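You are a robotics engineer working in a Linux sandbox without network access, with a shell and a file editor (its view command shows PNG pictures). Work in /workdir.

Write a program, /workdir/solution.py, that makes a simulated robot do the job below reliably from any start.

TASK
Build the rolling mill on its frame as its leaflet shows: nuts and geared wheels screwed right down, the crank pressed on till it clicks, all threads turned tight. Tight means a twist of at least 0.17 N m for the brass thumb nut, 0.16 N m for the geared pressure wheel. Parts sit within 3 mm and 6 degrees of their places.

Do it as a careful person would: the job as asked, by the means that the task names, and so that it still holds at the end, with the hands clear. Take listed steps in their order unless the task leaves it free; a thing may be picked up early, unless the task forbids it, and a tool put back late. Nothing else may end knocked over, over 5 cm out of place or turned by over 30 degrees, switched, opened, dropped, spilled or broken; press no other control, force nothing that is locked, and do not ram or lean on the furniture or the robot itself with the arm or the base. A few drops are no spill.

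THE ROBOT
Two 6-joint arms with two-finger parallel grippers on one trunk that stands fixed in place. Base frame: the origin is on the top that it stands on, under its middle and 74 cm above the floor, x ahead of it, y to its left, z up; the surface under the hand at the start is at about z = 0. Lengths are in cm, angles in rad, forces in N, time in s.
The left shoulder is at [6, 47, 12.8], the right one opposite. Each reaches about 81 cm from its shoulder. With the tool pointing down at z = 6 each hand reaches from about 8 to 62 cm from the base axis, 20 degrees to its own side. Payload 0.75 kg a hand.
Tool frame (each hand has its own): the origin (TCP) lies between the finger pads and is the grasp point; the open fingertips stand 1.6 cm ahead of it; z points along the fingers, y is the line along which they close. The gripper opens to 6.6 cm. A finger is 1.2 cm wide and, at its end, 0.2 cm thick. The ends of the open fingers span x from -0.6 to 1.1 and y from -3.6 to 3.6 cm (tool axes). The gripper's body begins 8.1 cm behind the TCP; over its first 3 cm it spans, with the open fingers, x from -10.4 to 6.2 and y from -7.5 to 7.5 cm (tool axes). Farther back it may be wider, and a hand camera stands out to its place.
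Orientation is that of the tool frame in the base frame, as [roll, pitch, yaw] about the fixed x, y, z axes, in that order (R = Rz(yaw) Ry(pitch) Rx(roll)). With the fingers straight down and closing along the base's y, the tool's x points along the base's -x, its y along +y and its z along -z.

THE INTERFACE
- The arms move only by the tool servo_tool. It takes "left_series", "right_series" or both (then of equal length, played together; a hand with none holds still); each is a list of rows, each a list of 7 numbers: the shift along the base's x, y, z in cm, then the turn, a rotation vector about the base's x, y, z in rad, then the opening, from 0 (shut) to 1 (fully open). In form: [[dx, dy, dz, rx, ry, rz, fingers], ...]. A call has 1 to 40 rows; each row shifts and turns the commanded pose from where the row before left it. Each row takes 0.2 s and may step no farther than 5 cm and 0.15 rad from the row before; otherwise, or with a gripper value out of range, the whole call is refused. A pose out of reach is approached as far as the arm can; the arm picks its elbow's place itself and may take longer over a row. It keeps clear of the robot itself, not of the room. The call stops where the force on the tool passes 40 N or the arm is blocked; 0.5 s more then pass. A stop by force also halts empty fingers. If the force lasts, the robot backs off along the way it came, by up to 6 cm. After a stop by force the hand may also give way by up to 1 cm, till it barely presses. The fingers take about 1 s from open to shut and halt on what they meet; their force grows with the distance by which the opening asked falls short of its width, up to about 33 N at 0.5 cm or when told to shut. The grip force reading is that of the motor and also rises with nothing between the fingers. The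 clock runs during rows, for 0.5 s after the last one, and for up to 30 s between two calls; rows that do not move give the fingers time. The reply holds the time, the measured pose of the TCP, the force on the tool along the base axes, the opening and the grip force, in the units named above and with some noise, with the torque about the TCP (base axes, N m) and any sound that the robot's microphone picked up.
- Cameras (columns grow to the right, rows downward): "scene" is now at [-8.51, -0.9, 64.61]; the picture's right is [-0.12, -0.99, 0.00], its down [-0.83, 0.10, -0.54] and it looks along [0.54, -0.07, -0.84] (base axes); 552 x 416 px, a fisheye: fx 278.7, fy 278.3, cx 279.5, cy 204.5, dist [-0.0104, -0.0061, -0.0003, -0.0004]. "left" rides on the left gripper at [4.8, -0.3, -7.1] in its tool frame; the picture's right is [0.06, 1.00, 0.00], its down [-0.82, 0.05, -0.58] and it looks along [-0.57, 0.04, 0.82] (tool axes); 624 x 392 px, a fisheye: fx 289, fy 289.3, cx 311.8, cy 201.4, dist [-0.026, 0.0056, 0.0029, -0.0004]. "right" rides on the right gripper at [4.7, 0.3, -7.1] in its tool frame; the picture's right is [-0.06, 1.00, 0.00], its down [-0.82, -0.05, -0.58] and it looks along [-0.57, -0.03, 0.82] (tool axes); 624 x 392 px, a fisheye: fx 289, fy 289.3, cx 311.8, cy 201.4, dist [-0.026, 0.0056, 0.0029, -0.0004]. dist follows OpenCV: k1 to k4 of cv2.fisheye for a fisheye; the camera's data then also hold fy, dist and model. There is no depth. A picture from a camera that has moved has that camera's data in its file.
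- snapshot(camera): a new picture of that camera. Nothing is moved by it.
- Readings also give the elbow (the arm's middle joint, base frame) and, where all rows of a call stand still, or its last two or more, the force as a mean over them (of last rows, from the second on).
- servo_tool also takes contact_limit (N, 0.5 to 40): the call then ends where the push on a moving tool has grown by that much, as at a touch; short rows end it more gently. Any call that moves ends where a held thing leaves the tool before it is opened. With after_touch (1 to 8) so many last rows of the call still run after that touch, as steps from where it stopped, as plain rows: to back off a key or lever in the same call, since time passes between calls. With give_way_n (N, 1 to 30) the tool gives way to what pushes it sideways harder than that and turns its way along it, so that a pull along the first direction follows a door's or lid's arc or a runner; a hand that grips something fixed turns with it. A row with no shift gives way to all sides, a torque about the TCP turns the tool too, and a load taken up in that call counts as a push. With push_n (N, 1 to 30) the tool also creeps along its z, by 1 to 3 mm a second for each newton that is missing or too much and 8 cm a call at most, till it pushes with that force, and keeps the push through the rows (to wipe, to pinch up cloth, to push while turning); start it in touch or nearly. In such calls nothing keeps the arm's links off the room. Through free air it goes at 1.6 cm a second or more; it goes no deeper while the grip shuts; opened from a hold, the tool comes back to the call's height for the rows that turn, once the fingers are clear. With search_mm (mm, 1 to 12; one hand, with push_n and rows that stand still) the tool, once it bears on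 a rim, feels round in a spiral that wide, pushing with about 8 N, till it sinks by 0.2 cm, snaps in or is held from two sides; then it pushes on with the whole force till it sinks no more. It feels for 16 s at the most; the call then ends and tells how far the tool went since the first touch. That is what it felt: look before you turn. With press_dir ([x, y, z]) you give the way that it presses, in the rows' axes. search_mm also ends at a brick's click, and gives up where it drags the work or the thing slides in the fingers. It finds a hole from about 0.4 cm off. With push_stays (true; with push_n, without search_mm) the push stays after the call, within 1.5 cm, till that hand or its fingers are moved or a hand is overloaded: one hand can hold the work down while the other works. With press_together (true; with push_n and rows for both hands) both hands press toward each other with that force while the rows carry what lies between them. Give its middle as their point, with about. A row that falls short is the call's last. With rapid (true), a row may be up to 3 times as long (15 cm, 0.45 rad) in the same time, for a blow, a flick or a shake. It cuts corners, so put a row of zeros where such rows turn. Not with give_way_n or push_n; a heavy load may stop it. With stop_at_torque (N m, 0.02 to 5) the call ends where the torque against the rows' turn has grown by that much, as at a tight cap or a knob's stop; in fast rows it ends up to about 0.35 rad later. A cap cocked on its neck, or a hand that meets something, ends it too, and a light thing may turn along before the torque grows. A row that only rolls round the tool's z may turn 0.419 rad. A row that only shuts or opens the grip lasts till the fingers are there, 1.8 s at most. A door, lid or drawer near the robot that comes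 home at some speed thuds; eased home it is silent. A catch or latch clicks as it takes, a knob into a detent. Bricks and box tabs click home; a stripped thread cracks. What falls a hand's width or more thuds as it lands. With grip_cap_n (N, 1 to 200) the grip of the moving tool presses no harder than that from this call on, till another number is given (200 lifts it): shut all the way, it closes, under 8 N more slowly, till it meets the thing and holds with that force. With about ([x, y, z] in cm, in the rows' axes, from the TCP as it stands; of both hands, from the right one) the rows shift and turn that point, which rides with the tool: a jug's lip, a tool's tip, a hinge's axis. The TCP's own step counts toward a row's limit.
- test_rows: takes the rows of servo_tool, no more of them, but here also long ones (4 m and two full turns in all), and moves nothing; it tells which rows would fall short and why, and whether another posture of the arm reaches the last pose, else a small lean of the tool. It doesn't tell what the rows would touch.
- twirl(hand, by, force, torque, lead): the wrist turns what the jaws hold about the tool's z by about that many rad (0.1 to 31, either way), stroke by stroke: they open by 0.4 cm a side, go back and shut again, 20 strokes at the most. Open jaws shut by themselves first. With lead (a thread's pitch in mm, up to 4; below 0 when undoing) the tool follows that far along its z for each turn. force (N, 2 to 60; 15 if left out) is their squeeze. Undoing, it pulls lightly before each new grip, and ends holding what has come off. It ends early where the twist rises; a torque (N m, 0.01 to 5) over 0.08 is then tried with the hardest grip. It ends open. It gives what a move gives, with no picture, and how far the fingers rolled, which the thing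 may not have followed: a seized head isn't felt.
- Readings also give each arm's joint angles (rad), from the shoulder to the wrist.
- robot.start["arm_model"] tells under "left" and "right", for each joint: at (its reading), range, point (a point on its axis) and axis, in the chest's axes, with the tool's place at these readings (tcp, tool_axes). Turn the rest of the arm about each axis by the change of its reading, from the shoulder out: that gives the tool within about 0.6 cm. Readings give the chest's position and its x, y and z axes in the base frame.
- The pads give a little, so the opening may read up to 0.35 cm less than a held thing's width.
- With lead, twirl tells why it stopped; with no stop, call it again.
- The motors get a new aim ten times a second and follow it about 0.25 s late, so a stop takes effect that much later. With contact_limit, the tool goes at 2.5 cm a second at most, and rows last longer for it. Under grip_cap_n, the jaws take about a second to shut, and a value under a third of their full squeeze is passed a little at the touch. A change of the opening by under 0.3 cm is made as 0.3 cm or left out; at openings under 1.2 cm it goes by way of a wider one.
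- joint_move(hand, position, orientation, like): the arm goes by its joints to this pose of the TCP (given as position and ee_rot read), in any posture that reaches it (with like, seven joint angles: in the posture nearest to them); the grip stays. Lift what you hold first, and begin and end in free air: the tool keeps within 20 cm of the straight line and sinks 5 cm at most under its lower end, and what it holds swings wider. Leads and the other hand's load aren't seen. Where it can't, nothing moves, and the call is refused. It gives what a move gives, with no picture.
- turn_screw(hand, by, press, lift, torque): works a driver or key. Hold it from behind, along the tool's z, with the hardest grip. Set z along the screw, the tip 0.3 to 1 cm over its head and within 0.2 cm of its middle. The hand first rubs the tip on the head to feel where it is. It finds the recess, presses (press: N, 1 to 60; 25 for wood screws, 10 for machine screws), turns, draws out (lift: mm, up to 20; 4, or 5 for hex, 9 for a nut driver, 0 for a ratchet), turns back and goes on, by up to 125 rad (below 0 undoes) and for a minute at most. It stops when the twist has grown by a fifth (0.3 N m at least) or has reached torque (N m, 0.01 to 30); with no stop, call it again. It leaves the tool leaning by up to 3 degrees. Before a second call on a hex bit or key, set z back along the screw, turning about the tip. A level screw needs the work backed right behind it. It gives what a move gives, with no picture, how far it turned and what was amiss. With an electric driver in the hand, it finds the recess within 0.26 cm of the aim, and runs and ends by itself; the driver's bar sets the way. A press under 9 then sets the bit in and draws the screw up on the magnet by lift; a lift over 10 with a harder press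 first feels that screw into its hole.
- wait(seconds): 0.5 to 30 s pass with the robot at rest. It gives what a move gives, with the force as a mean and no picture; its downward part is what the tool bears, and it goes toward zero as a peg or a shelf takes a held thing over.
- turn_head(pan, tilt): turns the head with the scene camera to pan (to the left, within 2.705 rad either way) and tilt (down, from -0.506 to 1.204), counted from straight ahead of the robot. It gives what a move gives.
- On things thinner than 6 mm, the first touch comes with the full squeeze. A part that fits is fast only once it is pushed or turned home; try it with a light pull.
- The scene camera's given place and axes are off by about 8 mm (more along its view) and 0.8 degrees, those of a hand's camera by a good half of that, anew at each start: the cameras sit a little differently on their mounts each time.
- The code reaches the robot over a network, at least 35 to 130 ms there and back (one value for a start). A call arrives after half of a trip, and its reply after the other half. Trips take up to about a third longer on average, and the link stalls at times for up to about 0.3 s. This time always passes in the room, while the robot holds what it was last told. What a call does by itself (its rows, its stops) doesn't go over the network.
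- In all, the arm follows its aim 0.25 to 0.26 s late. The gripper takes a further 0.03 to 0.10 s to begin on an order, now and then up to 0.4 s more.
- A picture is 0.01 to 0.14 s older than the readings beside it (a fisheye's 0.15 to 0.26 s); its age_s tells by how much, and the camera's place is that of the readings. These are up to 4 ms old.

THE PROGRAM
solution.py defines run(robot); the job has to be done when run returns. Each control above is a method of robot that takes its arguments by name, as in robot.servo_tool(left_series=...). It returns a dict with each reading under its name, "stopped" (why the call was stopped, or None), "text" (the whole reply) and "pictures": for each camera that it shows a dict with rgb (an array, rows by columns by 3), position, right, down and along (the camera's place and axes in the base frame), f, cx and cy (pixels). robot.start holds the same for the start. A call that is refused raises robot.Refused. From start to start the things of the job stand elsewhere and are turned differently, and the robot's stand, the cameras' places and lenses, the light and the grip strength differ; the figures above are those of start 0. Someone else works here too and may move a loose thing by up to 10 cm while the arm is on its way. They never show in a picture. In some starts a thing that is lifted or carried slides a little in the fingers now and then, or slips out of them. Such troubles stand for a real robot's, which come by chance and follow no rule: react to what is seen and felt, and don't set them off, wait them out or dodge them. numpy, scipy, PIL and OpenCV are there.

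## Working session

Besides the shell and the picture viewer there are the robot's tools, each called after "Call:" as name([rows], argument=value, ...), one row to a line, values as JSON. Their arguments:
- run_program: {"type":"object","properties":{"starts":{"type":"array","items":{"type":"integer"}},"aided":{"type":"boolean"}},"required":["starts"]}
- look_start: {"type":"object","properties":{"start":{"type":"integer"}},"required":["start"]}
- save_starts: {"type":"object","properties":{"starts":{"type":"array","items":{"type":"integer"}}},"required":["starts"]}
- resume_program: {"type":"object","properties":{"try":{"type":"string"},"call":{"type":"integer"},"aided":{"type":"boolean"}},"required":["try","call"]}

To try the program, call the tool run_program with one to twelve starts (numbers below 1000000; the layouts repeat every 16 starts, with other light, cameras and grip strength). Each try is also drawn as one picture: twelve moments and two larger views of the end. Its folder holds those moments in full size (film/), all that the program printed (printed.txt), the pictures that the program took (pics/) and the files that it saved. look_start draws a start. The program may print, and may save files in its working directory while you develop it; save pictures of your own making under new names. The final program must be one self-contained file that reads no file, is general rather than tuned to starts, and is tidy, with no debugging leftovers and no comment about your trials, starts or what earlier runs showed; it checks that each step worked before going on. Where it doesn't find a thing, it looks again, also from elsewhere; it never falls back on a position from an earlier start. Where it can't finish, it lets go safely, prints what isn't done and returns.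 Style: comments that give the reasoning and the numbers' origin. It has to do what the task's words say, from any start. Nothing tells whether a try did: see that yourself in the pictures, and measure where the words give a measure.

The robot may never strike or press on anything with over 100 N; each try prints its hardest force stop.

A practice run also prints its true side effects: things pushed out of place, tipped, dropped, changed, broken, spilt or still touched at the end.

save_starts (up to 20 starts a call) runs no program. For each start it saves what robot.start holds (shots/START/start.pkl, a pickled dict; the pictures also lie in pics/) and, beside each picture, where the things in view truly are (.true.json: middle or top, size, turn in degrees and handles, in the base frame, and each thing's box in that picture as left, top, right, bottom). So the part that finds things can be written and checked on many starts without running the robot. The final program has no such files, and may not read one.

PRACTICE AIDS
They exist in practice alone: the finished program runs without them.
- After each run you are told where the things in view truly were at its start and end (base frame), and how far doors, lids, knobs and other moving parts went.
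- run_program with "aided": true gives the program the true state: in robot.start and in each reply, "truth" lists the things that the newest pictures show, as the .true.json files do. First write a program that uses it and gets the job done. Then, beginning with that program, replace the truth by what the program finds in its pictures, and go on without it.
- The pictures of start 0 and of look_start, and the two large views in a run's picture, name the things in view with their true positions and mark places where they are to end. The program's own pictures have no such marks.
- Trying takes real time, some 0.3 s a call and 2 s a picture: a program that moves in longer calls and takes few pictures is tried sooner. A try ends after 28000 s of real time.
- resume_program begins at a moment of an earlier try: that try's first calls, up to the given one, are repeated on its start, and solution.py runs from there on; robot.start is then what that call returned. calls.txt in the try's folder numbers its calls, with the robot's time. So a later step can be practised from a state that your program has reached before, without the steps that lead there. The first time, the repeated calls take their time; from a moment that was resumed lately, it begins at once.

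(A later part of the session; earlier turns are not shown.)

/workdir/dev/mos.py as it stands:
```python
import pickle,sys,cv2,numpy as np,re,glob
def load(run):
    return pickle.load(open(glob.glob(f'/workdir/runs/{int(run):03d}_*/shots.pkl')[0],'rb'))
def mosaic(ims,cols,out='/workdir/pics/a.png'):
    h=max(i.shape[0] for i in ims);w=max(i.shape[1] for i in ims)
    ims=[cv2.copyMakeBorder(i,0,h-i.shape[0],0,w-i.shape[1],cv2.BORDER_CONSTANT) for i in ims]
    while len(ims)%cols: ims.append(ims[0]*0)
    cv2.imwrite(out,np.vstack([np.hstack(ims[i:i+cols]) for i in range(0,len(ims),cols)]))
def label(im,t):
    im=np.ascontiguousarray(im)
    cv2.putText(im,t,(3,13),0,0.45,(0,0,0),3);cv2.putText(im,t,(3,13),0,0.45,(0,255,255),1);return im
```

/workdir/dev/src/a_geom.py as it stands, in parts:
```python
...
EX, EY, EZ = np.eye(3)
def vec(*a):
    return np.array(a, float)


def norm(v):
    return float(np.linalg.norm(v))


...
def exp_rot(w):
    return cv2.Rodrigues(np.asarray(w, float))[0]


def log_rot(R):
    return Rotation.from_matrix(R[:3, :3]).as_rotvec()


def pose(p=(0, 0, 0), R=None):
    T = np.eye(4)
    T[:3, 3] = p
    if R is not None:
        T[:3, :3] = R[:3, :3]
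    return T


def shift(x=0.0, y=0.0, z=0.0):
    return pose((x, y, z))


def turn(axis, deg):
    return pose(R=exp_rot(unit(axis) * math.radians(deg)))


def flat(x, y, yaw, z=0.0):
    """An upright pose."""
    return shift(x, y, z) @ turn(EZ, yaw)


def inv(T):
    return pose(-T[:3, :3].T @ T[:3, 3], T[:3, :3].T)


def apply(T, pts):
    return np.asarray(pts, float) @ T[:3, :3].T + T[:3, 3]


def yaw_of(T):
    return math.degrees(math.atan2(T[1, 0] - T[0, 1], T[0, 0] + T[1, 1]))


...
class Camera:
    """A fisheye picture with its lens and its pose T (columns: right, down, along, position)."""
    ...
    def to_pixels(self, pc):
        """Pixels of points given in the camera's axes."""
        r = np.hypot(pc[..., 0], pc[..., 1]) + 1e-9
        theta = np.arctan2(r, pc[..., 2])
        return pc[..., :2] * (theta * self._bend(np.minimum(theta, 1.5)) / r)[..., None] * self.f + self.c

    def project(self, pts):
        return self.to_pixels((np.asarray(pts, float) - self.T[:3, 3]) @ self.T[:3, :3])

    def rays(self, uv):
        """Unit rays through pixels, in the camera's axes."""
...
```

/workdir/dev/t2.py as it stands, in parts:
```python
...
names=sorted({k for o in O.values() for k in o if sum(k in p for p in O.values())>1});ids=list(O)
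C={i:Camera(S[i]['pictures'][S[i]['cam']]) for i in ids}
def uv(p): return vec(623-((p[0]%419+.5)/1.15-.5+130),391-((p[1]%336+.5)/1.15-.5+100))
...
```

```bash
cd /workdir/dev && cat > src/b_shape.py <<'E'
from a_geom import *  # DEV
# ------------------------------------------------------------------------------------------------
# Shapes: every thing is a union of prisms, from which its visible edges and faces are worked out.
# ------------------------------------------------------------------------------------------------
class Prism:
    """A polygon (anticlockwise, with clockwise holes) drawn out from z0 to z1, placed at T."""

    def __init__(self, loops, z0, z1, paint, T=None):
        self.loops = [np.array(loop, float) for loop in loops]
        self.paint, self.T = paint, np.eye(4) if T is None else T
        self.back = inv(self.T)
        self.a = np.vstack(self.loops)
        self.b = np.vstack([np.roll(loop, -1, 0) for loop in self.loops])
        self.lo, self.hi = np.append(self.a.min(0), z0), np.append(self.a.max(0), z1)
        self.is_box = len(self.a) == 4 and np.allclose(np.prod(self.b - self.a, 1), 0)

    def _covers(self, p):
        x, y, a, b = p[:, :1], p[:, 1:2], self.a, self.b
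        run = (b[:, 0] - a[:, 0]) / (b[:, 1] - a[:, 1] + 1e-12)
        return (((a[:, 1] > y) != (b[:, 1] > y)) & (x < a[:, 0] + (y - a[:, 1]) * run)).sum(1) % 2 == 1

    def holds(self, pts):
        p = apply(self.back, pts)
        inside = ((p > self.lo) & (p < self.hi)).all(1)
        if not self.is_box and inside.any():
            inside[inside] = self._covers(p[inside])
        return inside

    def hides(self, pts, eye):
        """Which of the lines from pts to the eye pass through the prism."""
        p = apply(self.back, pts)
        d = apply(self.back, eye) - p + 1e-9
        t_lo, t_hi = (self.lo - p) / d, (self.hi - p) / d
        t0 = np.maximum(np.minimum(t_lo, t_hi).max(1), 0)
        t1 = np.minimum(np.maximum(t_lo, t_hi).min(1), 1)
        hit = t0 < t1
        if not self.is_box and hit.any():
            s = p[hit, :2] + d[hit, :2] * t0[hit, None]
            r = d[hit, :2] * (t1 - t0)[hit, None]
            e, wx, wy = self.b - self.a, self.a[:, 0] - s[:, :1], self.a[:, 1] - s[:, 1:]
            det = r[:, :1] * e[:, 1] - r[:, 1:] * e[:, 0] + 1e-15
            u, v = (wx * e[:, 1] - wy * e[:, 0]) / det, (wx * r[:, 1:] - wy * r[:, :1]) / det
            hit[hit] = ((u >= 0) & (u <= 1) & (v >= 0) & (v <= 1)).any(1) | self._covers(s)
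        return hit

    def edges(self, gap):
        """Points along the edges, as rows of (point, tangent, one face's normal, the other's)."""
        rows, (z0, z1) = [], (self.lo[2], self.hi[2])
        for loop in self.loops:
            side = np.roll(loop, -1, 0) - loop
            length = np.hypot(*side.T)
            along = np.column_stack([side / length[:, None], 0 * length])
            out, ends = np.cross(along, EZ), np.cumsum(length)
            for s in spread(0, ends[-1], gap):
                i = int(np.searchsorted(ends, s))
                xy = loop[i] + along[i, :2] * (s - ends[i] + length[i])
                rows += [((*xy, z0), along[i], out[i], -EZ), ((*xy, z1), along[i], out[i], EZ)]
            for i, xy in enumerate(loop):
                rows += [((*xy, z), EZ, out[i - 1], out[i]) for z in spread(z0, z1, gap)]
        rows = np.array(rows) @ self.T[:3, :3].T
        rows[:, 0] += self.T[:3, 3]
        return rows

    def skin(self, gap):
        """Points over the faces, as rows of (point, normal)."""
        grid = np.array([(x, y) for x in spread(self.lo[0], self.hi[0], gap)
                         for y in spread(self.lo[1], self.hi[1], gap)])
        rows = [((*xy, z), n) for xy in grid[self._covers(grid)]
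                for z, n in ((self.lo[2], -EZ), (self.hi[2], EZ))]
        length = np.hypot(*(self.b - self.a).T)
        ends = np.cumsum(length)
        for s in spread(0, ends[-1], gap):
            i = int(np.searchsorted(ends, s))
            t = (self.b[i] - self.a[i]) / length[i]
            rows += [((*(self.b[i] - t * (ends[i] - s)), z), (t[1], -t[0], 0))
                     for z in spread(self.lo[2], self.hi[2], gap)]
        rows = np.array(rows) @ self.T[:3, :3].T
        rows[:, 0] += self.T[:3, 3]
        return rows


def spread(a, b, gap):
    n = max(1, round((b - a) / gap))
    return a + (np.arange(n) + 0.5) * (b - a) / n


def rect(x0, x1, y0, y1):
    (x0, x1), (y0, y1) = sorted((x0, x1)), sorted((y0, y1))
    return [(x0, y0), (x1, y0), (x1, y1), (x0, y1)]


def arc(r, x, y, a0, a1, n):
    return [(x + r * math.cos(a), y + r * math.sin(a)) for a in np.radians(np.linspace(a0, a1, n))]


def ring(r, x=0.0, y=0.0):
    return arc(r, x, y, 0, 360, 25 if r > 0.5 else 17)[:-1]


def hole(r, x=0.0, y=0.0):
    return ring(r, x, y)[::-1]


def box(x0, x1, y0, y1, z0, z1, paint):
    return Prism([rect(x0, x1, y0, y1)], z0, z1, paint)


def rod(r, z0, z1, paint, x=0.0, y=0.0, T=None):
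    return Prism([ring(r, x, y)], z0, z1, paint, T)


class Shape:
    """A union of prisms. Those in `vague` hide things and have a colour, but no edge to go by."""

    def __init__(self, prisms, vague=(), gap=0.12):
        self.prisms = [*prisms, *vague]
        p, t, n1, n2 = np.vstack([q.edges(gap) for q in prisms]).transpose(1, 0, 2)
        smooth = (n1 * n2).sum(1) > 0.85
        # Of the four quarters round an edge, one is filled at a ridge and three in a groove; two
        # make a flat seam and four lie inside, and neither of those shows.
        signs = np.array([(1, 1), (1, -1), (-1, 1), (-1, -1)])
        filled = np.array([self.holds(p + 0.011 * a * n1 + 0.012 * b * n2) for a, b in signs]).T
        keep = np.where(smooth, ~filled[:, 0], filled.sum(1) % 2 == 1)
        free = signs[np.argmin(filled, 1)]
        n1, n2 = n1 * free[:, :1], n2 * free[:, 1:]
        self.p, self.t, self.n1, self.n2, self.smooth = (a[keep] for a in (p, t, n1, n2, smooth))
        skins = [q.skin(3 * gap) for q in self.prisms]
        paint = np.concatenate([[q.paint] * len(s) for q, s in zip(self.prisms, skins)])
        p, n = np.vstack(skins).transpose(1, 0, 2)
        keep = ~self.holds(p + 0.02 * n)
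        self.skin, self.skin_normal, self.skin_paint = p[keep], n[keep], paint[keep]
        self.lo, self.hi = self.skin.min(0), self.skin.max(0)
        self.middle, self.radius = (self.lo + self.hi) / 2, norm(self.hi - self.lo) / 2

    def holds(self, pts):
        return np.any([q.holds(pts) for q in self.prisms], 0)

    def hides(self, pts, eye):
        d = pts - eye
        s = np.clip(d @ (self.middle - eye) / (d * d).sum(1), 0, 1)
        near = np.flatnonzero(np.linalg.norm(eye + s[:, None] * d - self.middle, axis=1) < self.radius)
        hidden = np.zeros(len(pts), bool)
        for q in self.prisms:
            if len(near):
                hit = q.hides(pts[near], eye)
                hidden[near[hit]] = True
                near = near[~hit]
        return hidden

    def seen_edges(self, eye):
        """Points and tangents of the edges seen from the eye, and which of them are outline."""
        to_eye = eye - self.p
        f1, f2 = (to_eye * self.n1).sum(1) > 0, (to_eye * self.n2).sum(1) > 0
        i = np.flatnonzero(np.where(self.smooth, f1 != f2, f1 | f2))
        i = i[~self.hides(self.p[i] + 0.015 * (self.n1[i] + self.n2[i]), eye)]
        return self.p[i], self.t[i], (f1 != f2)[i]

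    def seen_skin(self, eye):
        """Points and paints of the faces seen from the eye."""
        to_eye = eye - self.skin
        i = np.flatnonzero((to_eye * self.skin_normal).sum(1) > 0.2 * np.linalg.norm(to_eye, axis=1))
        i = i[~self.hides(self.skin[i] + 0.03 * self.skin_normal[i], eye)]
        return self.skin[i], self.skin_paint[i]


def hidden_by(others, pts, eye):
    """Which points are hidden by any of the (shape, pose) pairs."""
    hidden = np.zeros(len(pts), bool)
    for shape, X in others:
        back = inv(X)
        hidden |= shape.hides(apply(back, pts), apply(back, eye))
    return hidden


E
cat > pm.py <<'E'
# parametric models for measuring
import sys; sys.path.insert(0,'/workdir/dev/src')
from b_shape import *
from types import SimpleNamespace as NS
AY=turn(EX,90)  # profile (x,z), drawn along -y
def frame(d,gap=.2):
    P=[box(d.x0,d.x1,d.y0,d.y1,0,d.pl,'blue'),box(-d.cx,d.cx,-d.yi,d.yi,d.pl,d.cz,'blue'),box(d.px-d.pw,d.px+d.pw,-d.pw2,d.pw2,d.pl,d.pz,'steel')]
    for sy in(1,-1):
        P.append(box(-d.xi,d.xi,sy*d.yi,sy*d.yo,d.pl,d.seat,'blue'))
        P.append(rod(d.gr,d.pl,d.gz,'steel',sy*d.gx,d.gy))
        for sx in (1,-1):
            P.append(box(sx*d.xi,sx*d.xo,sy*d.yi,sy*d.yo,d.pl,d.top,'blue'))
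            P.append(rod(d.sr if sx!=sy else d.dr,d.top,d.sz if sx!=sy else d.dz,'steel',sx*d.sx,sy*d.sy))
            P.append(rod(d.br,d.pl,d.bz,'steel',d.bx1 if sx>0 else d.bx0,d.by1 if sy>0 else d.by0))
    return P,[]
FR=dict(x0=-8.3,x1=5.3,y0=-9.2,y1=10.3,pl=1.0,cx=3.0,cz=5.0,px=-5.5,pw=.5,pw2=.5,pz=4.8,xi=1.6,xo=3.6,yi=3.2,yo=4.8,seat=5.5,gr=.25,gz=2.1,gx=1.5,gy=8.65,top=14.4,sr=.3,dr=.3,sz=16.6,dz=15.2,sx=2.7,sy=4.0,br=.6,bz=1.4,bx1=4,bx0=-7,by1=8.9,by0=-7.8)
def block(d,paint,up,down):
    a=math.degrees(math.asin(min(.99,d.up/d.r))) if up else 0;b=math.degrees(math.asin(d.dn/d.r)) if down else 0
    prof=[(-d.l,0)]+(arc(d.r,0,-d.dn,180-b,b,11) if down else [])+[(d.l,0),(d.l,d.h)]+(arc(d.r,0,d.h+d.up,-a,a-180,11) if up else [])+[(-d.l,d.h)]
    P=[Prism([prof],-d.w,d.w,paint,AY)]
    for sx in(1,-1):
        for sy in(1,-1): P.append(box(sx*d.l,sx*d.L,sy*d.wi,sy*d.w,0,d.h,paint))
    return P,[]
BL=dict(l=1.5,L=2.0,w=1.15,wi=.88,h=2.3,r=.8)
def guard(d):
    return [box(-d.w,d.w,d.b0,d.b1,0,d.h0,'yellow'),box(-d.w,d.w,d.f,d.b1,d.h0,d.h,'yellow')]+[box(s*d.wi,s*d.w,d.f,d.b0,0,d.h0,'yellow') for s in(1,-1)]+[Prism([rect(-d.fw,d.fw,d.b1,d.e),hole(d.hr,d.hx,d.hy),hole(d.hr,-d.hx,d.hy)],0,d.ft,'yellow')],[]
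GU=dict(w=2.6,wi=2.4,b0=0.0,b1=0.2,f=-2.3,e=2.3,h0=13.2,h=13.4,fw=2.6,hr=.33,hx=1.5,hy=1.3,ft=.4)
def guide(d):
    return [box(-d.fx,d.fx,-d.fy,d.fy,0,d.ft,'steel'),box(-d.c,d.c,-d.c2,d.c2,d.ft,d.z0,'steel'),box(d.x0,d.x1,-d.w,d.w,d.z0,d.z1,'steel')]+[box(d.x0,d.r1,s*d.wi,s*d.w,d.z1,d.h,'steel') for s in(1,-1)],[]
GD=dict(fx=1.6,fy=1.6,ft=.3,c=1,c2=1,z0=8.7,z1=9.0,h=9.6,x0=-2.0,x1=3.1,r1=2.3,w=2.4,wi=2.1)
def bridge(d):
    return [box(-d.m,d.m,-d.yi,d.yi,0,d.t,'blue'),rod(d.pr,d.t,d.h,'steel')]+[Prism([rect(-d.L,d.L,s*d.yi,s*d.yo),hole(d.hr,d.hx,s*d.hy),hole(d.hr,-d.hx,s*d.hy),hole(d.cr,0,s*d.hy)],0,d.t,'blue') for s in (1,-1)],[]
BR=dict(m=1.5,yi=2.7,yo=5.3,t=1.2,pr=.4,h=4.8,L=3.8,hr=.36,hx=2.7,hy=4.0,cr=.5)
def nut(d): return [Prism([ring(d.r),hole(d.hr)],d.z0,d.h,'brass')],[]
NU=dict(r=1.15,hr=.3,z0=0.1,h=1.4)
def teeth(n,r0,r1,w0,w1):
    out=[]
    for k in range(n):
        c,s=math.cos(2*math.pi*k/n),math.sin(2*math.pi*k/n)
        out+=[(r*c-w*s,r*s+w*c) for r,w in ((r0,-w0),(r1,-w1),(r1,w1),(r0,w0))]
    return out
def wheel(d): return [Prism([teeth(24,d.r0,d.r1,d.w0,d.w1)],d.z0,d.z1,'steel'),rod(d.sr,0,d.z0,'steel'),rod(d.cr,d.z1,d.h,'black')],[]
WH=dict(r0=2.35,r1=2.65,w0=.2,w1=.1,z0=4.6,z1=5.9,h=6.0,sr=.4,cr=.8)
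def tee(d): return [Prism([teeth(12,d.r0,d.r1,d.w0,d.w1)],d.z0,d.z1,'brass',turn(EZ,d.ph*30)),rod(d.sr,0,d.z0,'brass'),rod(d.ur,d.z1,d.h,'brass'),rod(d.br,-d.bl,d.bl,'black',0,d.bz,AY)],[]
TE=dict(r0=1.0,r1=1.3,w0=.18,w1=.1,z0=2.3,z1=3.7,h=7.4,sr=.7,ur=.6,br=.42,bl=3.2,bz=6.8,ph=0.)
def crank(d): return [Prism([ring(d.r),hole(d.hr)],0,d.h,'black'),box(d.r-.2,d.e,-d.w,d.w,d.a0,d.a1,'black'),rod(d.kr,d.a1,d.kz,'red',d.L,0)],[]
CR=dict(r=1.05,hr=.58,h=2.4,e=5.7,w=.7,a0=0.0,a1=.6,kr=.75,kz=4.6,L=5.0)
def roll(d,paint):  # origin at barrel middle, gear at +y
    R=lambda r,y0,y1,p='steel':rod(r,-y1,-y0,p,T=AY)
    P=[R(d.r,-d.b,d.b),R(d.j,d.b,d.g0),R(d.j,d.j0,-d.b)]
    if hasattr(d,'s'): P.append(R(d.s,d.s0,d.j0))
    return P+[R(d.gr,d.g0,d.g1,paint)],[]
RO=dict(r=1.7,b=2.8,j=.7,g0=5.6,g1=6.8,j0=-5.5,gr=1.75)
MODELS=dict(frame=(frame,FR),saddle=(lambda d:block(d,'bronze',1,0),dict(BL,up=.05)),spacer=(lambda d:block(d,'white',1,1),dict(BL,up=.05,dn=.05,h=3.65)),shoe=(lambda d:block(d,'black',0,1),dict(BL,dn=.05)),
 guard=(guard,GU),guide=(guide,GD),bridge=(bridge,BR),nut=(nut,NU),wheel=(wheel,WH),tee=(tee,TE),crank=(crank,CR),drive=(lambda d:roll(d,'brass'),dict(RO,s=.55,s0=-7.5)),top=(lambda d:roll(d,'black'),dict(RO)))
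E
cat > src/d_fit.py <<'E'
from b_shape import *  # DEV
# ------------------------------------------------------------------------------------------------
# Fitting a shape's edges to a picture.
# ------------------------------------------------------------------------------------------------
def sample(image, uv):
    uv = np.asarray(uv, np.float32)
    return cv2.remap(image, uv[..., 0], uv[..., 1], cv2.INTER_LINEAR, borderMode=cv2.BORDER_REPLICATE)


def edge_pixels(view, X, p, t):
    """Where edge points of a shape at X fall in the picture, and the edge's normal there."""
    uv = view.project(apply(X, p))
    along = view.project(apply(X, p + 0.01 * t)) - uv
    along /= np.linalg.norm(along, axis=1, keepdims=True) + 1e-12
    return uv, np.column_stack([-along[:, 1], along[:, 0]])


def steps_across(view, uv, normal, reach):
    """The three strongest colour steps on a line across each edge point: offsets (px), strengths."""
    s = np.arange(-reach - 1.5, reach + 1.6, 0.5)
    line = uv[:, None] + s[None, :, None] * normal[:, None]
    along = np.column_stack([normal[:, 1], -normal[:, 0]])[:, None]
    colour = sum(sample(view.soft, line + k * along) for k in (-1.2, 0, 1.2)) / 3
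    slope = np.linalg.norm(colour[:, 4:] + colour[:, 3:-1] - colour[:, 1:-3] - colour[:, :-4], axis=2) / 3
    a, b, c = slope[:, :-2], slope[:, 1:-1], slope[:, 2:]
    offset = s[3:-3] + 0.25 * (a - c) / np.minimum(a - 2 * b + c, -1e-6)
    # A step counts by its size against the grain, which grows with brightness.
    strength = np.where((b > a) & (b >= c), b / (2.0 + 0.03 * colour[:, 3:-3].mean(2)), 0)
    best = np.argsort(-strength, axis=1)[:, :3]
    strength = np.take_along_axis(strength, best, 1)
    return np.where(strength > 0, np.take_along_axis(offset, best, 1), 99), strength ** 2 / (1 + strength ** 2)


E
cat > ba.py <<'E'
# dev bundle adjustment: cameras + object poses + shape parameters
from pm import *
from d_fit import edge_pixels,steps_across
from mos import *
import json,os
np.set_printoptions(precision=2,suppress=True,linewidth=170)
def twist(d): return pose(d[:3],exp_rot(d[3:]))
def mkview(s):
    v=Camera(s['pictures'][s['cam']]);v.soft=cv2.GaussianBlur(v.rgb.astype(np.float32),(0,0),0.6);v.T0=v.T.copy();v.s=s;v.side=s['cam']
    return v
def finger_mask(views):
    m=np.percentile(np.array([v.rgb.max(2) for v in views]),75,axis=0)<75
    return cv2.dilate(m.astype(np.uint8),np.ones((9,9),np.uint8))>0
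class Ob:
    def __init__(s,kind,X): s.kind=kind;s.X=X
SH={};PAR={k:dict(v[1]) for k,v in MODELS.items()}
def build(k):
    f=MODELS[k][0];P,V=f(NS(**PAR[k]));gap=.25 if k=='frame' else .12
    sh=Shape(P,V,gap);SH[k]=sh
    # derivative of each edge point for each parameter: locate on polygon, re-evaluate
    sh.dp={}
    loc=[];left=np.ones(len(sh.p),bool);own=-np.ones(len(sh.p),int);best=np.full(len(sh.p),1e9);I=np.zeros(len(sh.p),int);U=np.zeros(len(sh.p));W=U.copy()
    for j,q in enumerate(P):
        p=apply(q.back,sh.p);e=q.b-q.a;u=np.clip(((p[:,None,:2]-q.a)*e).sum(2)/(e*e).sum(1),0,1)
        dd=np.linalg.norm(q.a+u[...,None]*e-p[:,None,:2],axis=2);i=dd.argmin(1);r=np.arange(len(p));u=u[r,i];w=(p[:,2]-q.lo[2])/(q.hi[2]-q.lo[2])
        err=dd[r,i]+np.minimum(np.minimum(abs(w),abs(w-1)),np.minimum(u,1-u)+np.maximum(0,abs(w-.5)-.5))
        m=err<best-1e-9;best[m]=err[m];own[m]=j;I[m]=i[m];U[m]=u[m];W[m]=w[m]
    def ev(P):
        out=np.zeros_like(sh.p)
        for j,q in enumerate(P):
            m=own==j;out[m]=apply(q.T,np.column_stack([q.a[I[m]]+U[m,None]*(q.b-q.a)[I[m]],q.lo[2]+W[m]*(q.hi[2]-q.lo[2])]))
        return out
    p0=ev(P)
    sh.D=np.stack([(ev(f(NS(**dict(PAR[k],**{n:PAR[k][n]+1e-3})))[0])-p0)/1e-3 for n in PAR[k]],2)
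    from scipy.spatial import cKDTree
    sh.tree=cKDTree(sh.p)
def seen(v,o,obs):
    sh=SH[o.kind];eye=v.T[:3,3];p,t,out=sh.seen_edges(apply(inv(o.X),eye))
    uv,n=edge_pixels(v,o.X,p,t);k=(uv[:,0]>4)&(uv[:,0]<v.w-5)&(uv[:,1]>4)&(uv[:,1]<v.h-5)
    k[k]=~v.mask[uv[k,1].astype(int),uv[k,0].astype(int)]
    if k.any(): k[k]=~hidden_by([(SH[b.kind],b.X) for b in obs if b is not o],apply(o.X,p[k]),eye)
    i=np.flatnonzero(k)
    if len(i):
        cell=(uv[i]//2.5).astype(int)@[1,1000]*4+((np.arctan2(n[i,1],n[i,0])%np.pi)/np.pi*3.99).astype(int)
        i=i[np.unique(cell,return_index=True)[1]]
    return p[i],t[i],uv[i],n[i],out[i]
def draw(v,obs,z=1,box=None):
    im=v.rgb[:,:,::-1];im=(255*(im/255.)**0.75).astype(np.uint8);x0,y0,x1,y1=box or (0,0,v.w,v.h)
    im=cv2.warpAffine(im,np.array([[z,0,-x0*z],[0,z,-y0*z]],float),(int((x1-x0)*z),int((y1-y0)*z)),flags=cv2.INTER_CUBIC)
    for o in obs:
        for u in ((seen(v,o,obs)[2]-[x0,y0])*z).round().astype(int):
            if 0<=u[0]<im.shape[1] and 0<=u[1]<im.shape[0]: im[u[1],u[0]]=(0,255,0) if o.kind in('crank','saddle','nut','tee') else (0,0,255);im[u[1]:u[1]+(2 if z>1.5 else 1),u[0]:u[0]+(2 if z>1.5 else 1)]=im[u[1],u[0]]
    return np.ascontiguousarray(im[::-1,::-1])
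def coarse(v,obs,span=7):
    g=[cv2.Sobel(cv2.GaussianBlur(v.soft,(0,0),1.0),cv2.CV_32F,a,1-a)/8 for a in(1,0)]
    maps=[]
    mag=np.sqrt((g[0]**2+g[1]**2).sum(2))+1e-6
    for k in range(8):
        a=k*np.pi/8;m=np.linalg.norm(g[0]*math.cos(a)+g[1]*math.sin(a),axis=2);m=(m/mag)**6*mag**2/(mag**2+25)
        maps.append(cv2.GaussianBlur(m,(0,0),2.5)-cv2.GaussianBlur(m,(0,0),12))
    maps=np.array(maps);P=[];N=[]
    for o in obs:
        p,t,uv,n,out=seen(v,o,obs);P.append(apply(o.X,p[out]));N.append(n[out])
    P=np.vstack(P);N=np.vstack(N);st=max(1,len(P)//500);P=P[::st];N=N[::st];K=np.round(np.arctan2(N[:,1],N[:,0])/np.pi*8).astype(int)%8
    best=(-1,None)
    for dz in(-1,0,1):
      T1=shift(z=dz)@v.T;pc=apply(inv(T1),P)
      for c in(-3,0,3):
        for a in np.arange(-span,span+.1,.7):
            for b in np.arange(-span,span+.1,.7):
                R=exp_rot(np.radians([a,b,c]));uv=v.to_pixels(pc@R).round().astype(int)
                s=maps[K,uv[:,1].clip(0,v.h-1),uv[:,0].clip(0,v.w-1)].mean()
                if s>best[0]: best=(s,T1@pose(R=R))
    v.T=best[1];return best[0]
def step(views,obs,reach,sig,kinds=(),move=True,intr=False,fixed={},maxd=45,pw=1.):
    idx={};n=0
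    for v in views: idx[id(v)]=n;n+=6
    for o in obs: idx[id(o)]=n;n+=6
    for k in kinds: idx[k]=n;n+=len(PAR[k])
    for sd in('left','right','scene'): idx[sd]=n;n+=4
    H=np.eye(n)*1e-6;g=np.zeros(n)
    for v in views:
        v.q={};tot=[0,0,0]
        for o in obs:
            if norm(apply(o.X,SH[o.kind].middle)-v.T[:3,3])>maxd: continue
            p,t,uv,nn,out=seen(v,o,obs)
            if len(p)<8: continue
            off,st=steps_across(v,uv,nn,reach);w=st/(1+(off/sig)**2)**2;j=w.argmax(1);r=off[np.arange(len(p)),j];w=w.max(1)
            v.q[id(o)]=(w.mean(),len(p));tot[0]+=(w*r*r).sum();tot[1]+=w.sum();tot[2]+=len(p)
            Pw=apply(o.X,p);pc=apply(inv(v.T),Pw)
            G=np.stack([((v.to_pixels(pc+1e-3*e)-uv)*nn).sum(1)/1e-3 for e in np.eye(3)],1)
            Go=G@v.T[:3,:3].T@o.X[:3,:3]
            J=[-G,-np.cross(pc,G),Go,np.cross(p,Go)];I=[*range(idx[id(v)],idx[id(v)]+6),*range(idx[id(o)],idx[id(o)]+6)]
            if o.kind in kinds:
                sh=SH[o.kind];J.append(np.einsum('ni,nik->nk',Go,sh.D[sh.tree.query(p)[1]]));I+=range(idx[o.kind],idx[o.kind]+len(PAR[o.kind]))
            rad=((uv-v.c)*nn).sum(1);J.append(np.column_stack([rad,nn,rad*(((uv-v.c)/v.f)**2).sum(1)]));I+=range(idx[v.side],idx[v.side]+4)
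            J=np.hstack(J);w=w/max(sig,1)**2;H[np.ix_(I,I)]+=J.T@(J*w[:,None]);g[I]+=J.T@(w*r)
        v.rms=(math.sqrt(tot[0]/(tot[1]+1e-9)),tot[1]/(tot[2]+1e-9),tot[2])
        i=idx[id(v)];E=inv(v.T)@v.T0;e=np.r_[E[:3,3],log_rot(E)];w=np.r_[[1/.7**2]*3,[1/.06**2]*3]*pw
        H[range(i,i+6),range(i,i+6)]+=w;g[i:i+6]+=w*e
    for o in obs:
        i=idx[id(o)];E=inv(o.X)@o.X0;e=np.r_[E[:3,3],log_rot(E)];w=1/np.array(o.sig)**2
        if not move: w=w*0+1e9;e=e*0
        H[range(i,i+6),range(i,i+6)]+=w;g[i:i+6]+=w*e
    for k in kinds:
        for j,nm in enumerate(PAR[k]): H[idx[k]+j,idx[k]+j]+=1e9 if nm in fixed.get(k,()) else 300
    for sd in('left','right','scene'):
        i=idx[sd];H[range(i,i+4),range(i,i+4)]+=np.array([1e4,.1,.1,1e4]) if intr else 1e14
    x=np.linalg.solve(H,g)*1.3
    for v in views:
        v.T=v.T@twist(x[idx[id(v)]:][:6]);d=x[idx[v.side]:];v.f=v.f*(1+d[0]);v.c=v.c+d[1:3];v.k=v.k+[d[3],0,0,0]
    for o in obs: o.X=o.X@twist(x[idx[id(o)]:][:6])
    for k in kinds:
        for j,nm in enumerate(PAR[k]): PAR[k][nm]+=float(np.clip(x[idx[k]+j],-.15,.15))
        build(k)
def ob(kind,x,y,yaw,z=0,s=.03,sy=.01,sz=1e-3):
    o=Ob(kind,flat(x,y,yaw,z));o.X0=o.X.copy();o.sig=[s,s,sz,1e-4,1e-4,sy];return o
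def showpar(ks):
    for k in ks: print(k,' '.join(f'{n}={v:.2f}' for n,v in PAR[k].items()))
E
cat > t3.py <<'E'
from ba import *
t=time.time()
for k in MODELS: build(k)
print(time.time()-t)
S=load(5);V=[mkview(s) for s in S]
for sd in('left','right'):
    m=finger_mask([v for v in V if v.side==sd])
    for v in V:
        if v.side==sd:v.mask=m
for i,v in enumerate(V): v.i=i
V=[v for v in V if not re.match('leaf[134]|hand',v.s['name'])]
def along(x,y,yaw,dx,dy): return (*apply(flat(x,y,yaw),[dx,dy,0])[:2],yaw)
obs=[ob('frame',32,3.4,1,s=2,sy=.1),ob('saddle',6.3,12.7,-20),ob('saddle',56,28.7,-38),ob('spacer',40,34.7,169),ob('spacer',42.7,26.2,46),ob('shoe',34.4,-15,23),ob('shoe',35,17.3,-30),ob('bridge',45.2,6.8,-11),
ob('tee',47.4,-13.8,88,2.8,sz=.03),ob('guard',14.4,6.4,173),ob('guide',*along(11.7,-4.5,-13,-.55,0),s=.5),ob('nut',27.3,-13.1,0),ob('nut',18.5,-6.8,0),ob('wheel',42.8,-4.5,-173,sy=.2),ob('wheel',55.1,-23.8,93,sy=.2),
ob('drive',*along(20.3,29.7,-8,0,.35),2.8,s=.2,sz=.05),ob('top',*along(27,29.8,-8,0,-.65),2.8,s=.2,sz=.05)]
for v in V: v.cs=coarse(v,obs)
print(time.time()-t)
for reach,sig in((12,6),(12,5),(10,4),(8,3),(8,3),(6,2),(6,2)): step(V,obs,reach,sig)
print(time.time()-t)
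for v in V:
    print(v.i,v.s['name'],'%.2f'%v.cs,v.T[:3,3]-v.T0[:3,3],np.degrees(log_rot(v.T@inv(v.T0))),np.array(v.rms))
print(obs[0].X[:3,3],yaw_of(obs[0].X))
pickle.dump((V,obs,PAR),open('ba5.pkl','wb'))
mosaic([label(draw(v,obs),str(v.i)) for v in V if v.i in(2,6,11,42,44,55)],2)
E
python3 t3.py
```

```text
0.5091209411621094
24.640538454055786
42.07552409172058
2 frame_0_85 0.14 [-0.38  0.07 -0.9 ] [ 0.64 -1.39 -0.61] [   0.9     0.58 2245.  ]
3 frame_0_55 0.16 [-0.12 -0.3  -1.08] [ 0.48 -1.49 -1.28] [   0.89    0.56 2184.  ]
4 frame_-45_50 0.17 [ 0.04 -0.3  -1.22] [ 0.93 -0.96 -1.18] [   0.95    0.51 1664.  ]
5 frame_-90_45 0.15 [ 0.33 -0.64 -0.84] [ 0.1  -0.91 -0.48] [   1.06    0.46 2023.  ]
6 frame_-90_30 0.13 [ 0.15 -0.36 -0.96] [ 1.09 -0.7  -0.69] [   1.      0.48 2308.  ]
7 frame_-135_50 0.22 [-0.19 -0.77 -0.86] [ 0.54 -1.16 -0.99] [   0.87    0.59 2061.  ]
8 frame_-90_70 0.17 [ 0.3  -0.09 -0.99] [ 0.62 -1.48 -0.88] [   0.96    0.52 1829.  ]
9 frame_-170_60 0.18 [-0.24 -0.45 -0.81] [ 0.1  -1.41 -0.35] [   0.93    0.55 2281.  ]
10 frametop_0_88 0.14 [-0.31  0.09 -0.66] [ 0.51 -0.93 -0.72] [   0.95    0.54 2319.  ]
11 frametop_-90_45 0.19 [ 0.26 -0.25 -0.9 ] [ 0.54 -1.95 -1.1 ] [   0.99    0.51 2119.  ]
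12 saddle_0_88 0.14 [-0.67 -0.55 -0.6 ] [ 1.19 -1.05 -1.45] [  0.86   0.6  651.  ]
13 saddle_0_45 0.29 [-0.   -0.14 -0.23] [ 2.21 -0.09 -1.32] [  0.44   0.8  261.  ]
14 saddle_-50_45 0.16 [ 0.13 -0.24  0.08] [ 3.03 -1.16 -1.69] [  0.78   0.57 715.  ]
15 saddle_50_45 0.27 [-0.14 -0.43 -0.44] [ 0.6  -0.56 -1.76] [  0.66   0.74 356.  ]
16 saddle_-100_50 0.12 [ 0.1  -0.36 -0.5 ] [ 1.58 -1.15 -1.06] [   0.71    0.69 1396.  ]
17 spacer_0_88 0.20 [-0.43  0.17 -0.56] [ 1.15 -0.76 -1.47] [   0.7    0.7 1196. ]
18 spacer_0_45 0.15 [ 0.19  0.19 -0.24] [ 1.04 -0.63 -2.11] [   0.7     0.66 1033.  ]
19 spacer_-50_45 0.16 [-0.06 -0.09 -0.71] [ 1.74 -0.53 -1.52] [   0.77    0.65 1351.  ]
20 spacer_50_45 0.21 [ 0.1  -0.16 -0.26] [ 1.38  0.   -0.52] [  0.73   0.59 726.  ]
21 spacer_-100_50 0.13 [-0.07 -0.17 -0.4 ] [ 1.95 -1.44 -1.37] [   0.9     0.55 2181.  ]
22 shoe_0_88 0.15 [-0.33  0.24 -0.43] [ 0.76 -0.35 -1.65] [  0.88   0.58 932.  ]
23 shoe_0_45 0.14 [ 0.23 -0.2  -0.5 ] [ 1.56 -0.53 -1.69] [   0.86    0.56 1715.  ]
24 shoe_-50_45 0.16 [ 0.17 -0.13 -0.54] [ 1.06 -1.38 -1.5 ] [   0.83    0.61 2156.  ]
25 shoe_-100_50 0.15 [ 0.04 -0.42 -0.56] [ 1.37 -1.43 -1.36] [   0.88    0.59 1721.  ]
26 rolls_0_88 0.13 [ 0.04  0.31 -0.45] [ 0.82 -0.02 -1.7 ] [   0.9     0.57 1438.  ]
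27 rolls_0_50 0.15 [ 0.15 -0.01 -0.53] [ 0.83 -1.01 -1.59] [   0.81    0.62 1609.  ]
28 rolls_-90_45 0.19 [ 0.35 -0.21 -0.69] [ 1.49 -0.97 -1.48] [   0.87    0.59 1874.  ]
29 rolls_90_55 0.15 [-0.18 -0.28 -0.5 ] [ 0.27 -0.52 -1.32] [   0.81    0.61 1112.  ]
30 rolls_-45_50 0.17 [ 0.44  0.04 -0.56] [ 1.18 -1.28 -1.47] [   0.76    0.64 2093.  ]
31 rolls_180_60 0.17 [ 0.01 -0.5  -0.56] [ 0.48 -1.32 -1.37] [  0.74   0.69 986.  ]
32 rollend_0_88 0.16 [ 0.24  0.22 -0.48] [ 0.59 -0.71 -1.77] [   0.82    0.61 1879.  ]
33 rollend_20_50 0.15 [ 0.06 -0.14 -0.05] [-1.07 -0.45 -0.9 ] [   0.98    0.46 1518.  ]
34 rollend_70_55 0.19 [-0.3  -0.36 -0.56] [ 0.33 -0.82 -1.39] [  0.92   0.57 981.  ]
35 guard_0_88 0.16 [ 0.01  0.2  -0.48] [ 0.38 -0.77 -0.99] [   1.     0.5 2361. ]
36 guard_-90_45 0.17 [-0.37 -0.37 -0.61] [ 1.04 -0.73 -1.56] [   0.93    0.55 1918.  ]
37 guard_-50_40 0.16 [ 0.57 -0.27 -0.58] [-0.3  -1.33 -1.37] [   0.89    0.56 2047.  ]
38 guard_-130_45 0.24 [-0.06 -0.02 -0.8 ] [-2.09  0.5  -2.11] [   0.96    0.54 1061.  ]
39 guard_-90_25 0.20 [ 0.39 -0.56 -0.6 ] [ 0.7  -0.65 -0.75] [   1.03    0.49 1938.  ]
40 leafabove_0_55 0.17 [-0.21 -0.21  0.37] [ 0.51  1.19 -0.27] [   0.9     0.56 1070.  ]
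42 frame_45_50 0.14 [0.11 0.1  0.05] [-0.31  1.6  -0.56] [   0.88    0.54 2040.  ]
43 frame_90_45 0.19 [-0.03 -0.35  0.01] [ 1.03  1.24 -0.23] [   0.84    0.6  1394.  ]
44 frame_90_30 0.16 [ 0.1  -0.46  0.41] [ 0.16  1.14 -0.26] [   0.88    0.57 1683.  ]
45 frame_135_50 0.17 [ 0.5  -0.05  0.37] [-0.03  0.98  0.18] [   0.8     0.61 1890.  ]
46 frame_90_70 0.19 [ 0.19 -0.53  0.09] [ 0.05  1.08 -0.43] [   0.92    0.58 1977.  ]
47 bridge_90_35 0.16 [ 0.08 -0.31  0.02] [0.59 1.21 0.17] [   0.88    0.58 1830.  ]
48 tee_0_88 0.15 [ 0.15 -0.15  0.71] [ 1.18  1.25 -0.45] [  0.91   0.51 787.  ]
49 tee_0_40 0.12 [ 0.43  0.16 -0.13] [ 0.02  1.03 -2.31] [  0.99   0.47 752.  ]
50 tee_135_45 0.13 [ 0.06 -0.09  0.14] [ 0.68  0.81 -0.24] [   0.87    0.56 1856.  ]
51 wheel_0_88 0.14 [-0.07 -0.26  0.4 ] [ 0.44  0.82 -0.63] [   0.87    0.59 1546.  ]
52 crank_0_88 0.17 [-0.18 -0.02  0.64] [ 0.15  1.   -1.02] [   0.86    0.58 1096.  ]
53 crank_0_40 0.13 [-0.41 -0.21  0.31] [-0.28  0.68 -1.7 ] [   0.89    0.59 1339.  ]
54 guide_0_88 0.25 [0.14 0.09 0.69] [-0.65  1.34 -0.31] [   0.76    0.66 1734.  ]
55 guide_45_35 0.19 [ 0.28 -0.09  0.38] [-0.86  1.06 -1.34] [   0.76    0.62 2019.  ]
56 guide_90_35 0.18 [ 0.45 -0.44  0.28] [-0.69  1.69 -0.24] [   0.8     0.61 1738.  ]
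57 guide_135_45 0.20 [0.54 0.19 1.07] [-0.39  1.01 -0.4 ] [   0.9     0.56 1186.  ]
58 guard_0_88 0.16 [0.46 0.16 0.72] [-0.8   1.76 -0.07] [   0.79    0.61 1930.  ]
59 guard_90_35 0.20 [ 0.35 -0.16  0.81] [-2.06  2.45 -0.84] [   0.89    0.56 1724.  ]
60 guard_135_45 0.19 [ 0.36 -0.57  0.4 ] [-0.32  1.   -0.6 ] [   0.99    0.55 1345.  ]
61 nut_0_88 0.18 [ 0.42 -0.13  0.39] [ 0.85  0.34 -0.83] [  0.88   0.56 428.  ]
62 nut_60_45 0.18 [-0.26 -0.14  0.47] [-0.94  0.93 -1.23] [   0.88    0.57 2137.  ]
[32.01  3.1   0.  ] 0.09110015763631732
```

View /workdir/pics/a.png

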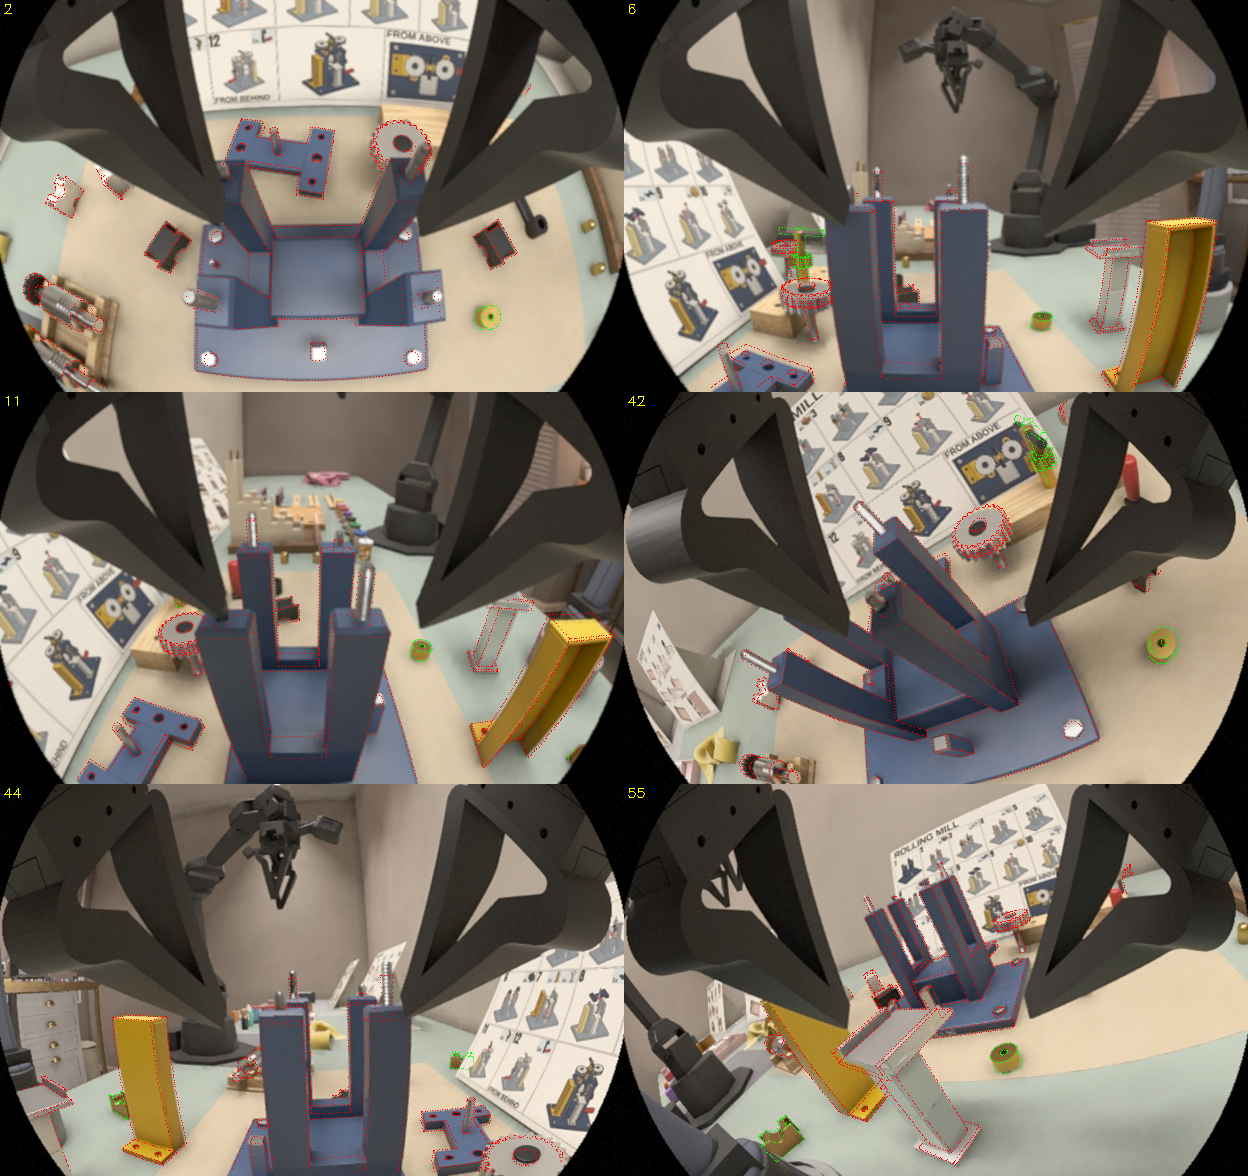

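```bash
cd /workdir/dev && cat > t4.py <<'E'
from ba import *
import ba
V,obs,P=pickle.load(open('ba5.pkl','rb'))
for k in MODELS: build(k)
v=[v for v in V if v.i==52][0]
def uv(x,y): return vec(623-((x%325+.5)/1.25-.5+182),391-((y%325+.5)/1.25-.5+132))
v2=[v for v in V if v.i==53][0]
def tri(ob_):
    A=np.zeros((3,3));b=np.zeros(3)
    for c,u in ob_:
        d=c.T[:3,:3]@c.rays(u);M=np.eye(3)-np.outer(d,d);A+=M;b+=M@c.T[:3,3]
    return np.linalg.solve(A,b)
a=tri([(v,uv(146,897)),(v2,uv(446,873))]);b=tri([(v,uv(177,771)),(v2,uv(547,777))]);print(a,b,norm((b-a)[:2]))
PAR['crank'].update(h=a[2],kz=b[2],L=norm((b-a)[:2]),e=norm((b-a)[:2])+.6);build('crank')
obs.append(ob('crank',a[0],a[1],math.degrees(math.atan2(*(b-a)[1::-1])),s=1,sy=.2))
ks=list(MODELS)
fixed=dict(guard=['e'])
for reach,sig in[(8,3)]*5+[(6,2)]*6+[(4,1.3)]*8+[(3,1)]*5: step(V,obs,reach,sig,ks,intr=True,fixed=fixed,maxd=35)
showpar(ks)
for sd in('left','right'):
    v=[v for v in V if v.side==sd][0];print(v.f,v.c,v.k)
print(np.array([v.rms[:2] for v in V]).T)
for o in obs: print(o.kind,o.X[:3,3],round(yaw_of(o.X),1),o.X[:3,3]-o.X0[:3,3])
pickle.dump((V,obs,PAR),open('ba5b.pkl','wb'))
E
time python3 t4.py
cat > zoom.py <<'E'
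from ba import *
V,obs,P=pickle.load(open(sys.argv[1],'rb'));PAR.update(P)
for k in MODELS: build(k)
ims=[];sz=int(sys.argv[3]) if len(sys.argv)>3 else 400
for a in sys.argv[2].split():
    k,l=a.split(':')
    for i in l.split(','):
        v=[v for v in V if v.i==int(i)][0];o=min([o for o in obs if o.kind==k],key=lambda o:norm(o.X[:3,3]-v.T[:3,3]))
        uv=seen(v,o,obs)[2];c=(uv.min(0)+uv.max(0))/2;r=np.ptp(uv,axis=0).max()/2+8
        ims.append(label(draw(v,obs,sz/2/r,(*(c-r),*(c+r))),f'{k} {i}'))
mosaic(ims,1600//sz)
E
python3 zoom.py ba5b.pkl "tee:50,48 wheel:47,49 crank:52,53 guide:55,56 drive:26,33 nut:62 top:27"
```

```text
[ 35.83 -21.93   1.97] [ 41.24 -20.48   5.78] 5.603536771396686
frame x0=-8.42 x1=5.40 y0=-9.42 y1=10.72 pl=1.07 cx=2.81 cz=4.95 px=-5.60 pw=0.60 pw2=0.60 pz=4.76 xi=1.55 xo=3.68 yi=3.30 yo=4.88 seat=6.10 gr=0.26 gz=2.03 gx=1.52 gy=8.89 top=14.73 sr=0.30 dr=0.28 sz=16.87 dz=15.27 sx=2.70 sy=4.09 br=0.64 bz=1.55 bx1=4.20 bx0=-7.01 by1=9.20 by0=-7.99
saddle l=1.49 L=1.98 w=1.16 wi=0.88 h=2.23 r=0.84 up=0.02
spacer l=1.50 L=1.99 w=1.16 wi=0.87 h=3.61 r=0.85 up=-0.00 dn=0.05
shoe l=1.49 L=1.97 w=1.16 wi=0.88 h=2.20 r=0.86 dn=0.09
guard w=2.58 wi=2.31 b0=-0.39 b1=-0.12 f=-2.21 e=2.30 h0=13.08 h=13.33 fw=2.58 hr=0.34 hx=1.50 hy=1.21 ft=0.41
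guide fx=1.59 fy=1.99 ft=0.42 c=1.08 c2=1.17 z0=8.55 z1=8.87 h=9.46 x0=-1.35 x1=3.48 r1=2.79 w=2.38 wi=2.13
bridge m=1.80 yi=2.91 yo=5.29 t=1.09 pr=0.38 h=4.63 L=3.78 hr=0.32 hx=2.70 hy=4.10 cr=0.50
nut r=1.13 hr=0.30 z0=-0.03 h=1.34
wheel r0=2.56 r1=2.56 w0=0.11 w1=0.11 z0=4.41 z1=5.82 h=5.97 sr=0.48 cr=0.88
tee r0=0.94 r1=1.36 w0=0.14 w1=0.11 z0=2.53 z1=3.53 h=7.35 sr=0.83 ur=0.69 br=0.52 bl=3.19 bz=6.59 ph=0.09
crank r=1.18 hr=0.62 h=1.96 e=6.48 w=0.78 a0=0.11 a1=0.63 kr=0.86 kz=5.56 L=5.68
drive r=1.73 b=2.79 j=0.80 g0=5.60 g1=6.79 j0=-5.40 gr=1.87 s=0.57 s0=-7.33
top r=1.73 b=2.80 j=0.80 g0=5.61 g1=6.77 j0=-5.41 gr=1.85
[288.7 289. ] [312.22 201.34] [-0.03  0.01  0.   -0.  ]
[288.64 288.94] [311.85 200.75] [-0.03  0.01  0.   -0.  ]
[[0.32 0.36 0.36 0.39 0.38 0.36 0.33 0.33 0.35 0.36 0.27 0.28 0.41 0.25 0.36 0.27 0.34 0.39 0.47 0.36 0.37 0.33 0.35 0.41 0.44 0.45 0.46 0.48 0.42 0.42 0.37 0.6  0.5
  0.37 0.32 0.36 0.41 0.33 0.36 0.37 0.32 0.33 0.35 0.29 0.35 0.37 0.49 0.42 0.4  0.34 0.43 0.31 0.31 0.34 0.35 0.33 0.36 0.3  0.34 0.36]
 [0.73 0.65 0.65 0.61 0.62 0.65 0.69 0.7  0.67 0.65 0.72 0.73 0.47 0.79 0.67 0.76 0.63 0.62 0.45 0.64 0.68 0.69 0.66 0.63 0.55 0.54 0.5  0.48 0.57 0.58 0.63 0.3  0.46
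  0.63 0.69 0.66 0.6  0.69 0.63 0.63 0.73 0.73 0.67 0.76 0.66 0.6  0.46 0.51 0.57 0.67 0.57 0.75 0.72 0.7  0.68 0.69 0.65 0.75 0.67 0.65]]
frame [32.01  2.97  0.  ] -0.0 [ 0.01 -0.43  0.  ]
saddle [ 6.26 12.73  0.  ] -20.0 [-0.04  0.03  0.  ]
saddle [56.   28.69 -0.  ] -37.6 [ 0.   -0.01 -0.  ]
spacer [40.02 34.68  0.  ] 169.3 [ 0.02 -0.02  0.  ]
spacer [42.67 26.24 -0.  ] 46.5 [-0.03  0.04 -0.  ]
shoe [ 34.43 -14.99  -0.  ] 23.2 [ 0.03  0.01 -0.  ]
shoe [34.97 17.25  0.  ] -29.9 [-0.03 -0.05  0.  ]
bridge [45.18  6.82 -0.  ] -11.0 [-0.02  0.02 -0.  ]
tee [ 47.4  -13.76   2.75] 87.7 [ 0.    0.04 -0.05]
guard [14.38  6.45 -0.  ] 173.1 [-0.02  0.05 -0.  ]
guide [10.8  -4.29 -0.  ] -13.3 [-0.37  0.09 -0.  ]
nut [ 27.37 -13.12   0.  ] -0.1 [ 0.07 -0.02  0.  ]
nut [18.51 -6.78 -0.  ] -0.0 [ 0.01  0.02 -0.  ]
wheel [42.83 -4.56  0.  ] -173.4 [ 0.03 -0.06  0.  ]
wheel [ 55.08 -23.83   0.  ] 89.3 [-0.02 -0.03  0.  ]
drive [20.32 29.97  2.73] -8.0 [-0.03 -0.08 -0.07]
top [26.85 29.03  2.74] -8.1 [-0.06 -0.13 -0.06]
crank [ 35.87 -22.03  -0.  ] 15.6 [ 0.05 -0.1  -0.  ]
real	0m59.369s
user	1m36.862s
sys	0m0.683s
Traceback (most recent call last):
  File "/workdir/dev/zoom.py", line 9, in <module>
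    uv=seen(v,o,obs)[2];c=(uv.min(0)+uv.max(0))/2;r=np.ptp(uv,axis=0).max()/2+8
                           ~~~~~~^^^
ValueError: zero-size array to reduction operation minimum which has no identity
```

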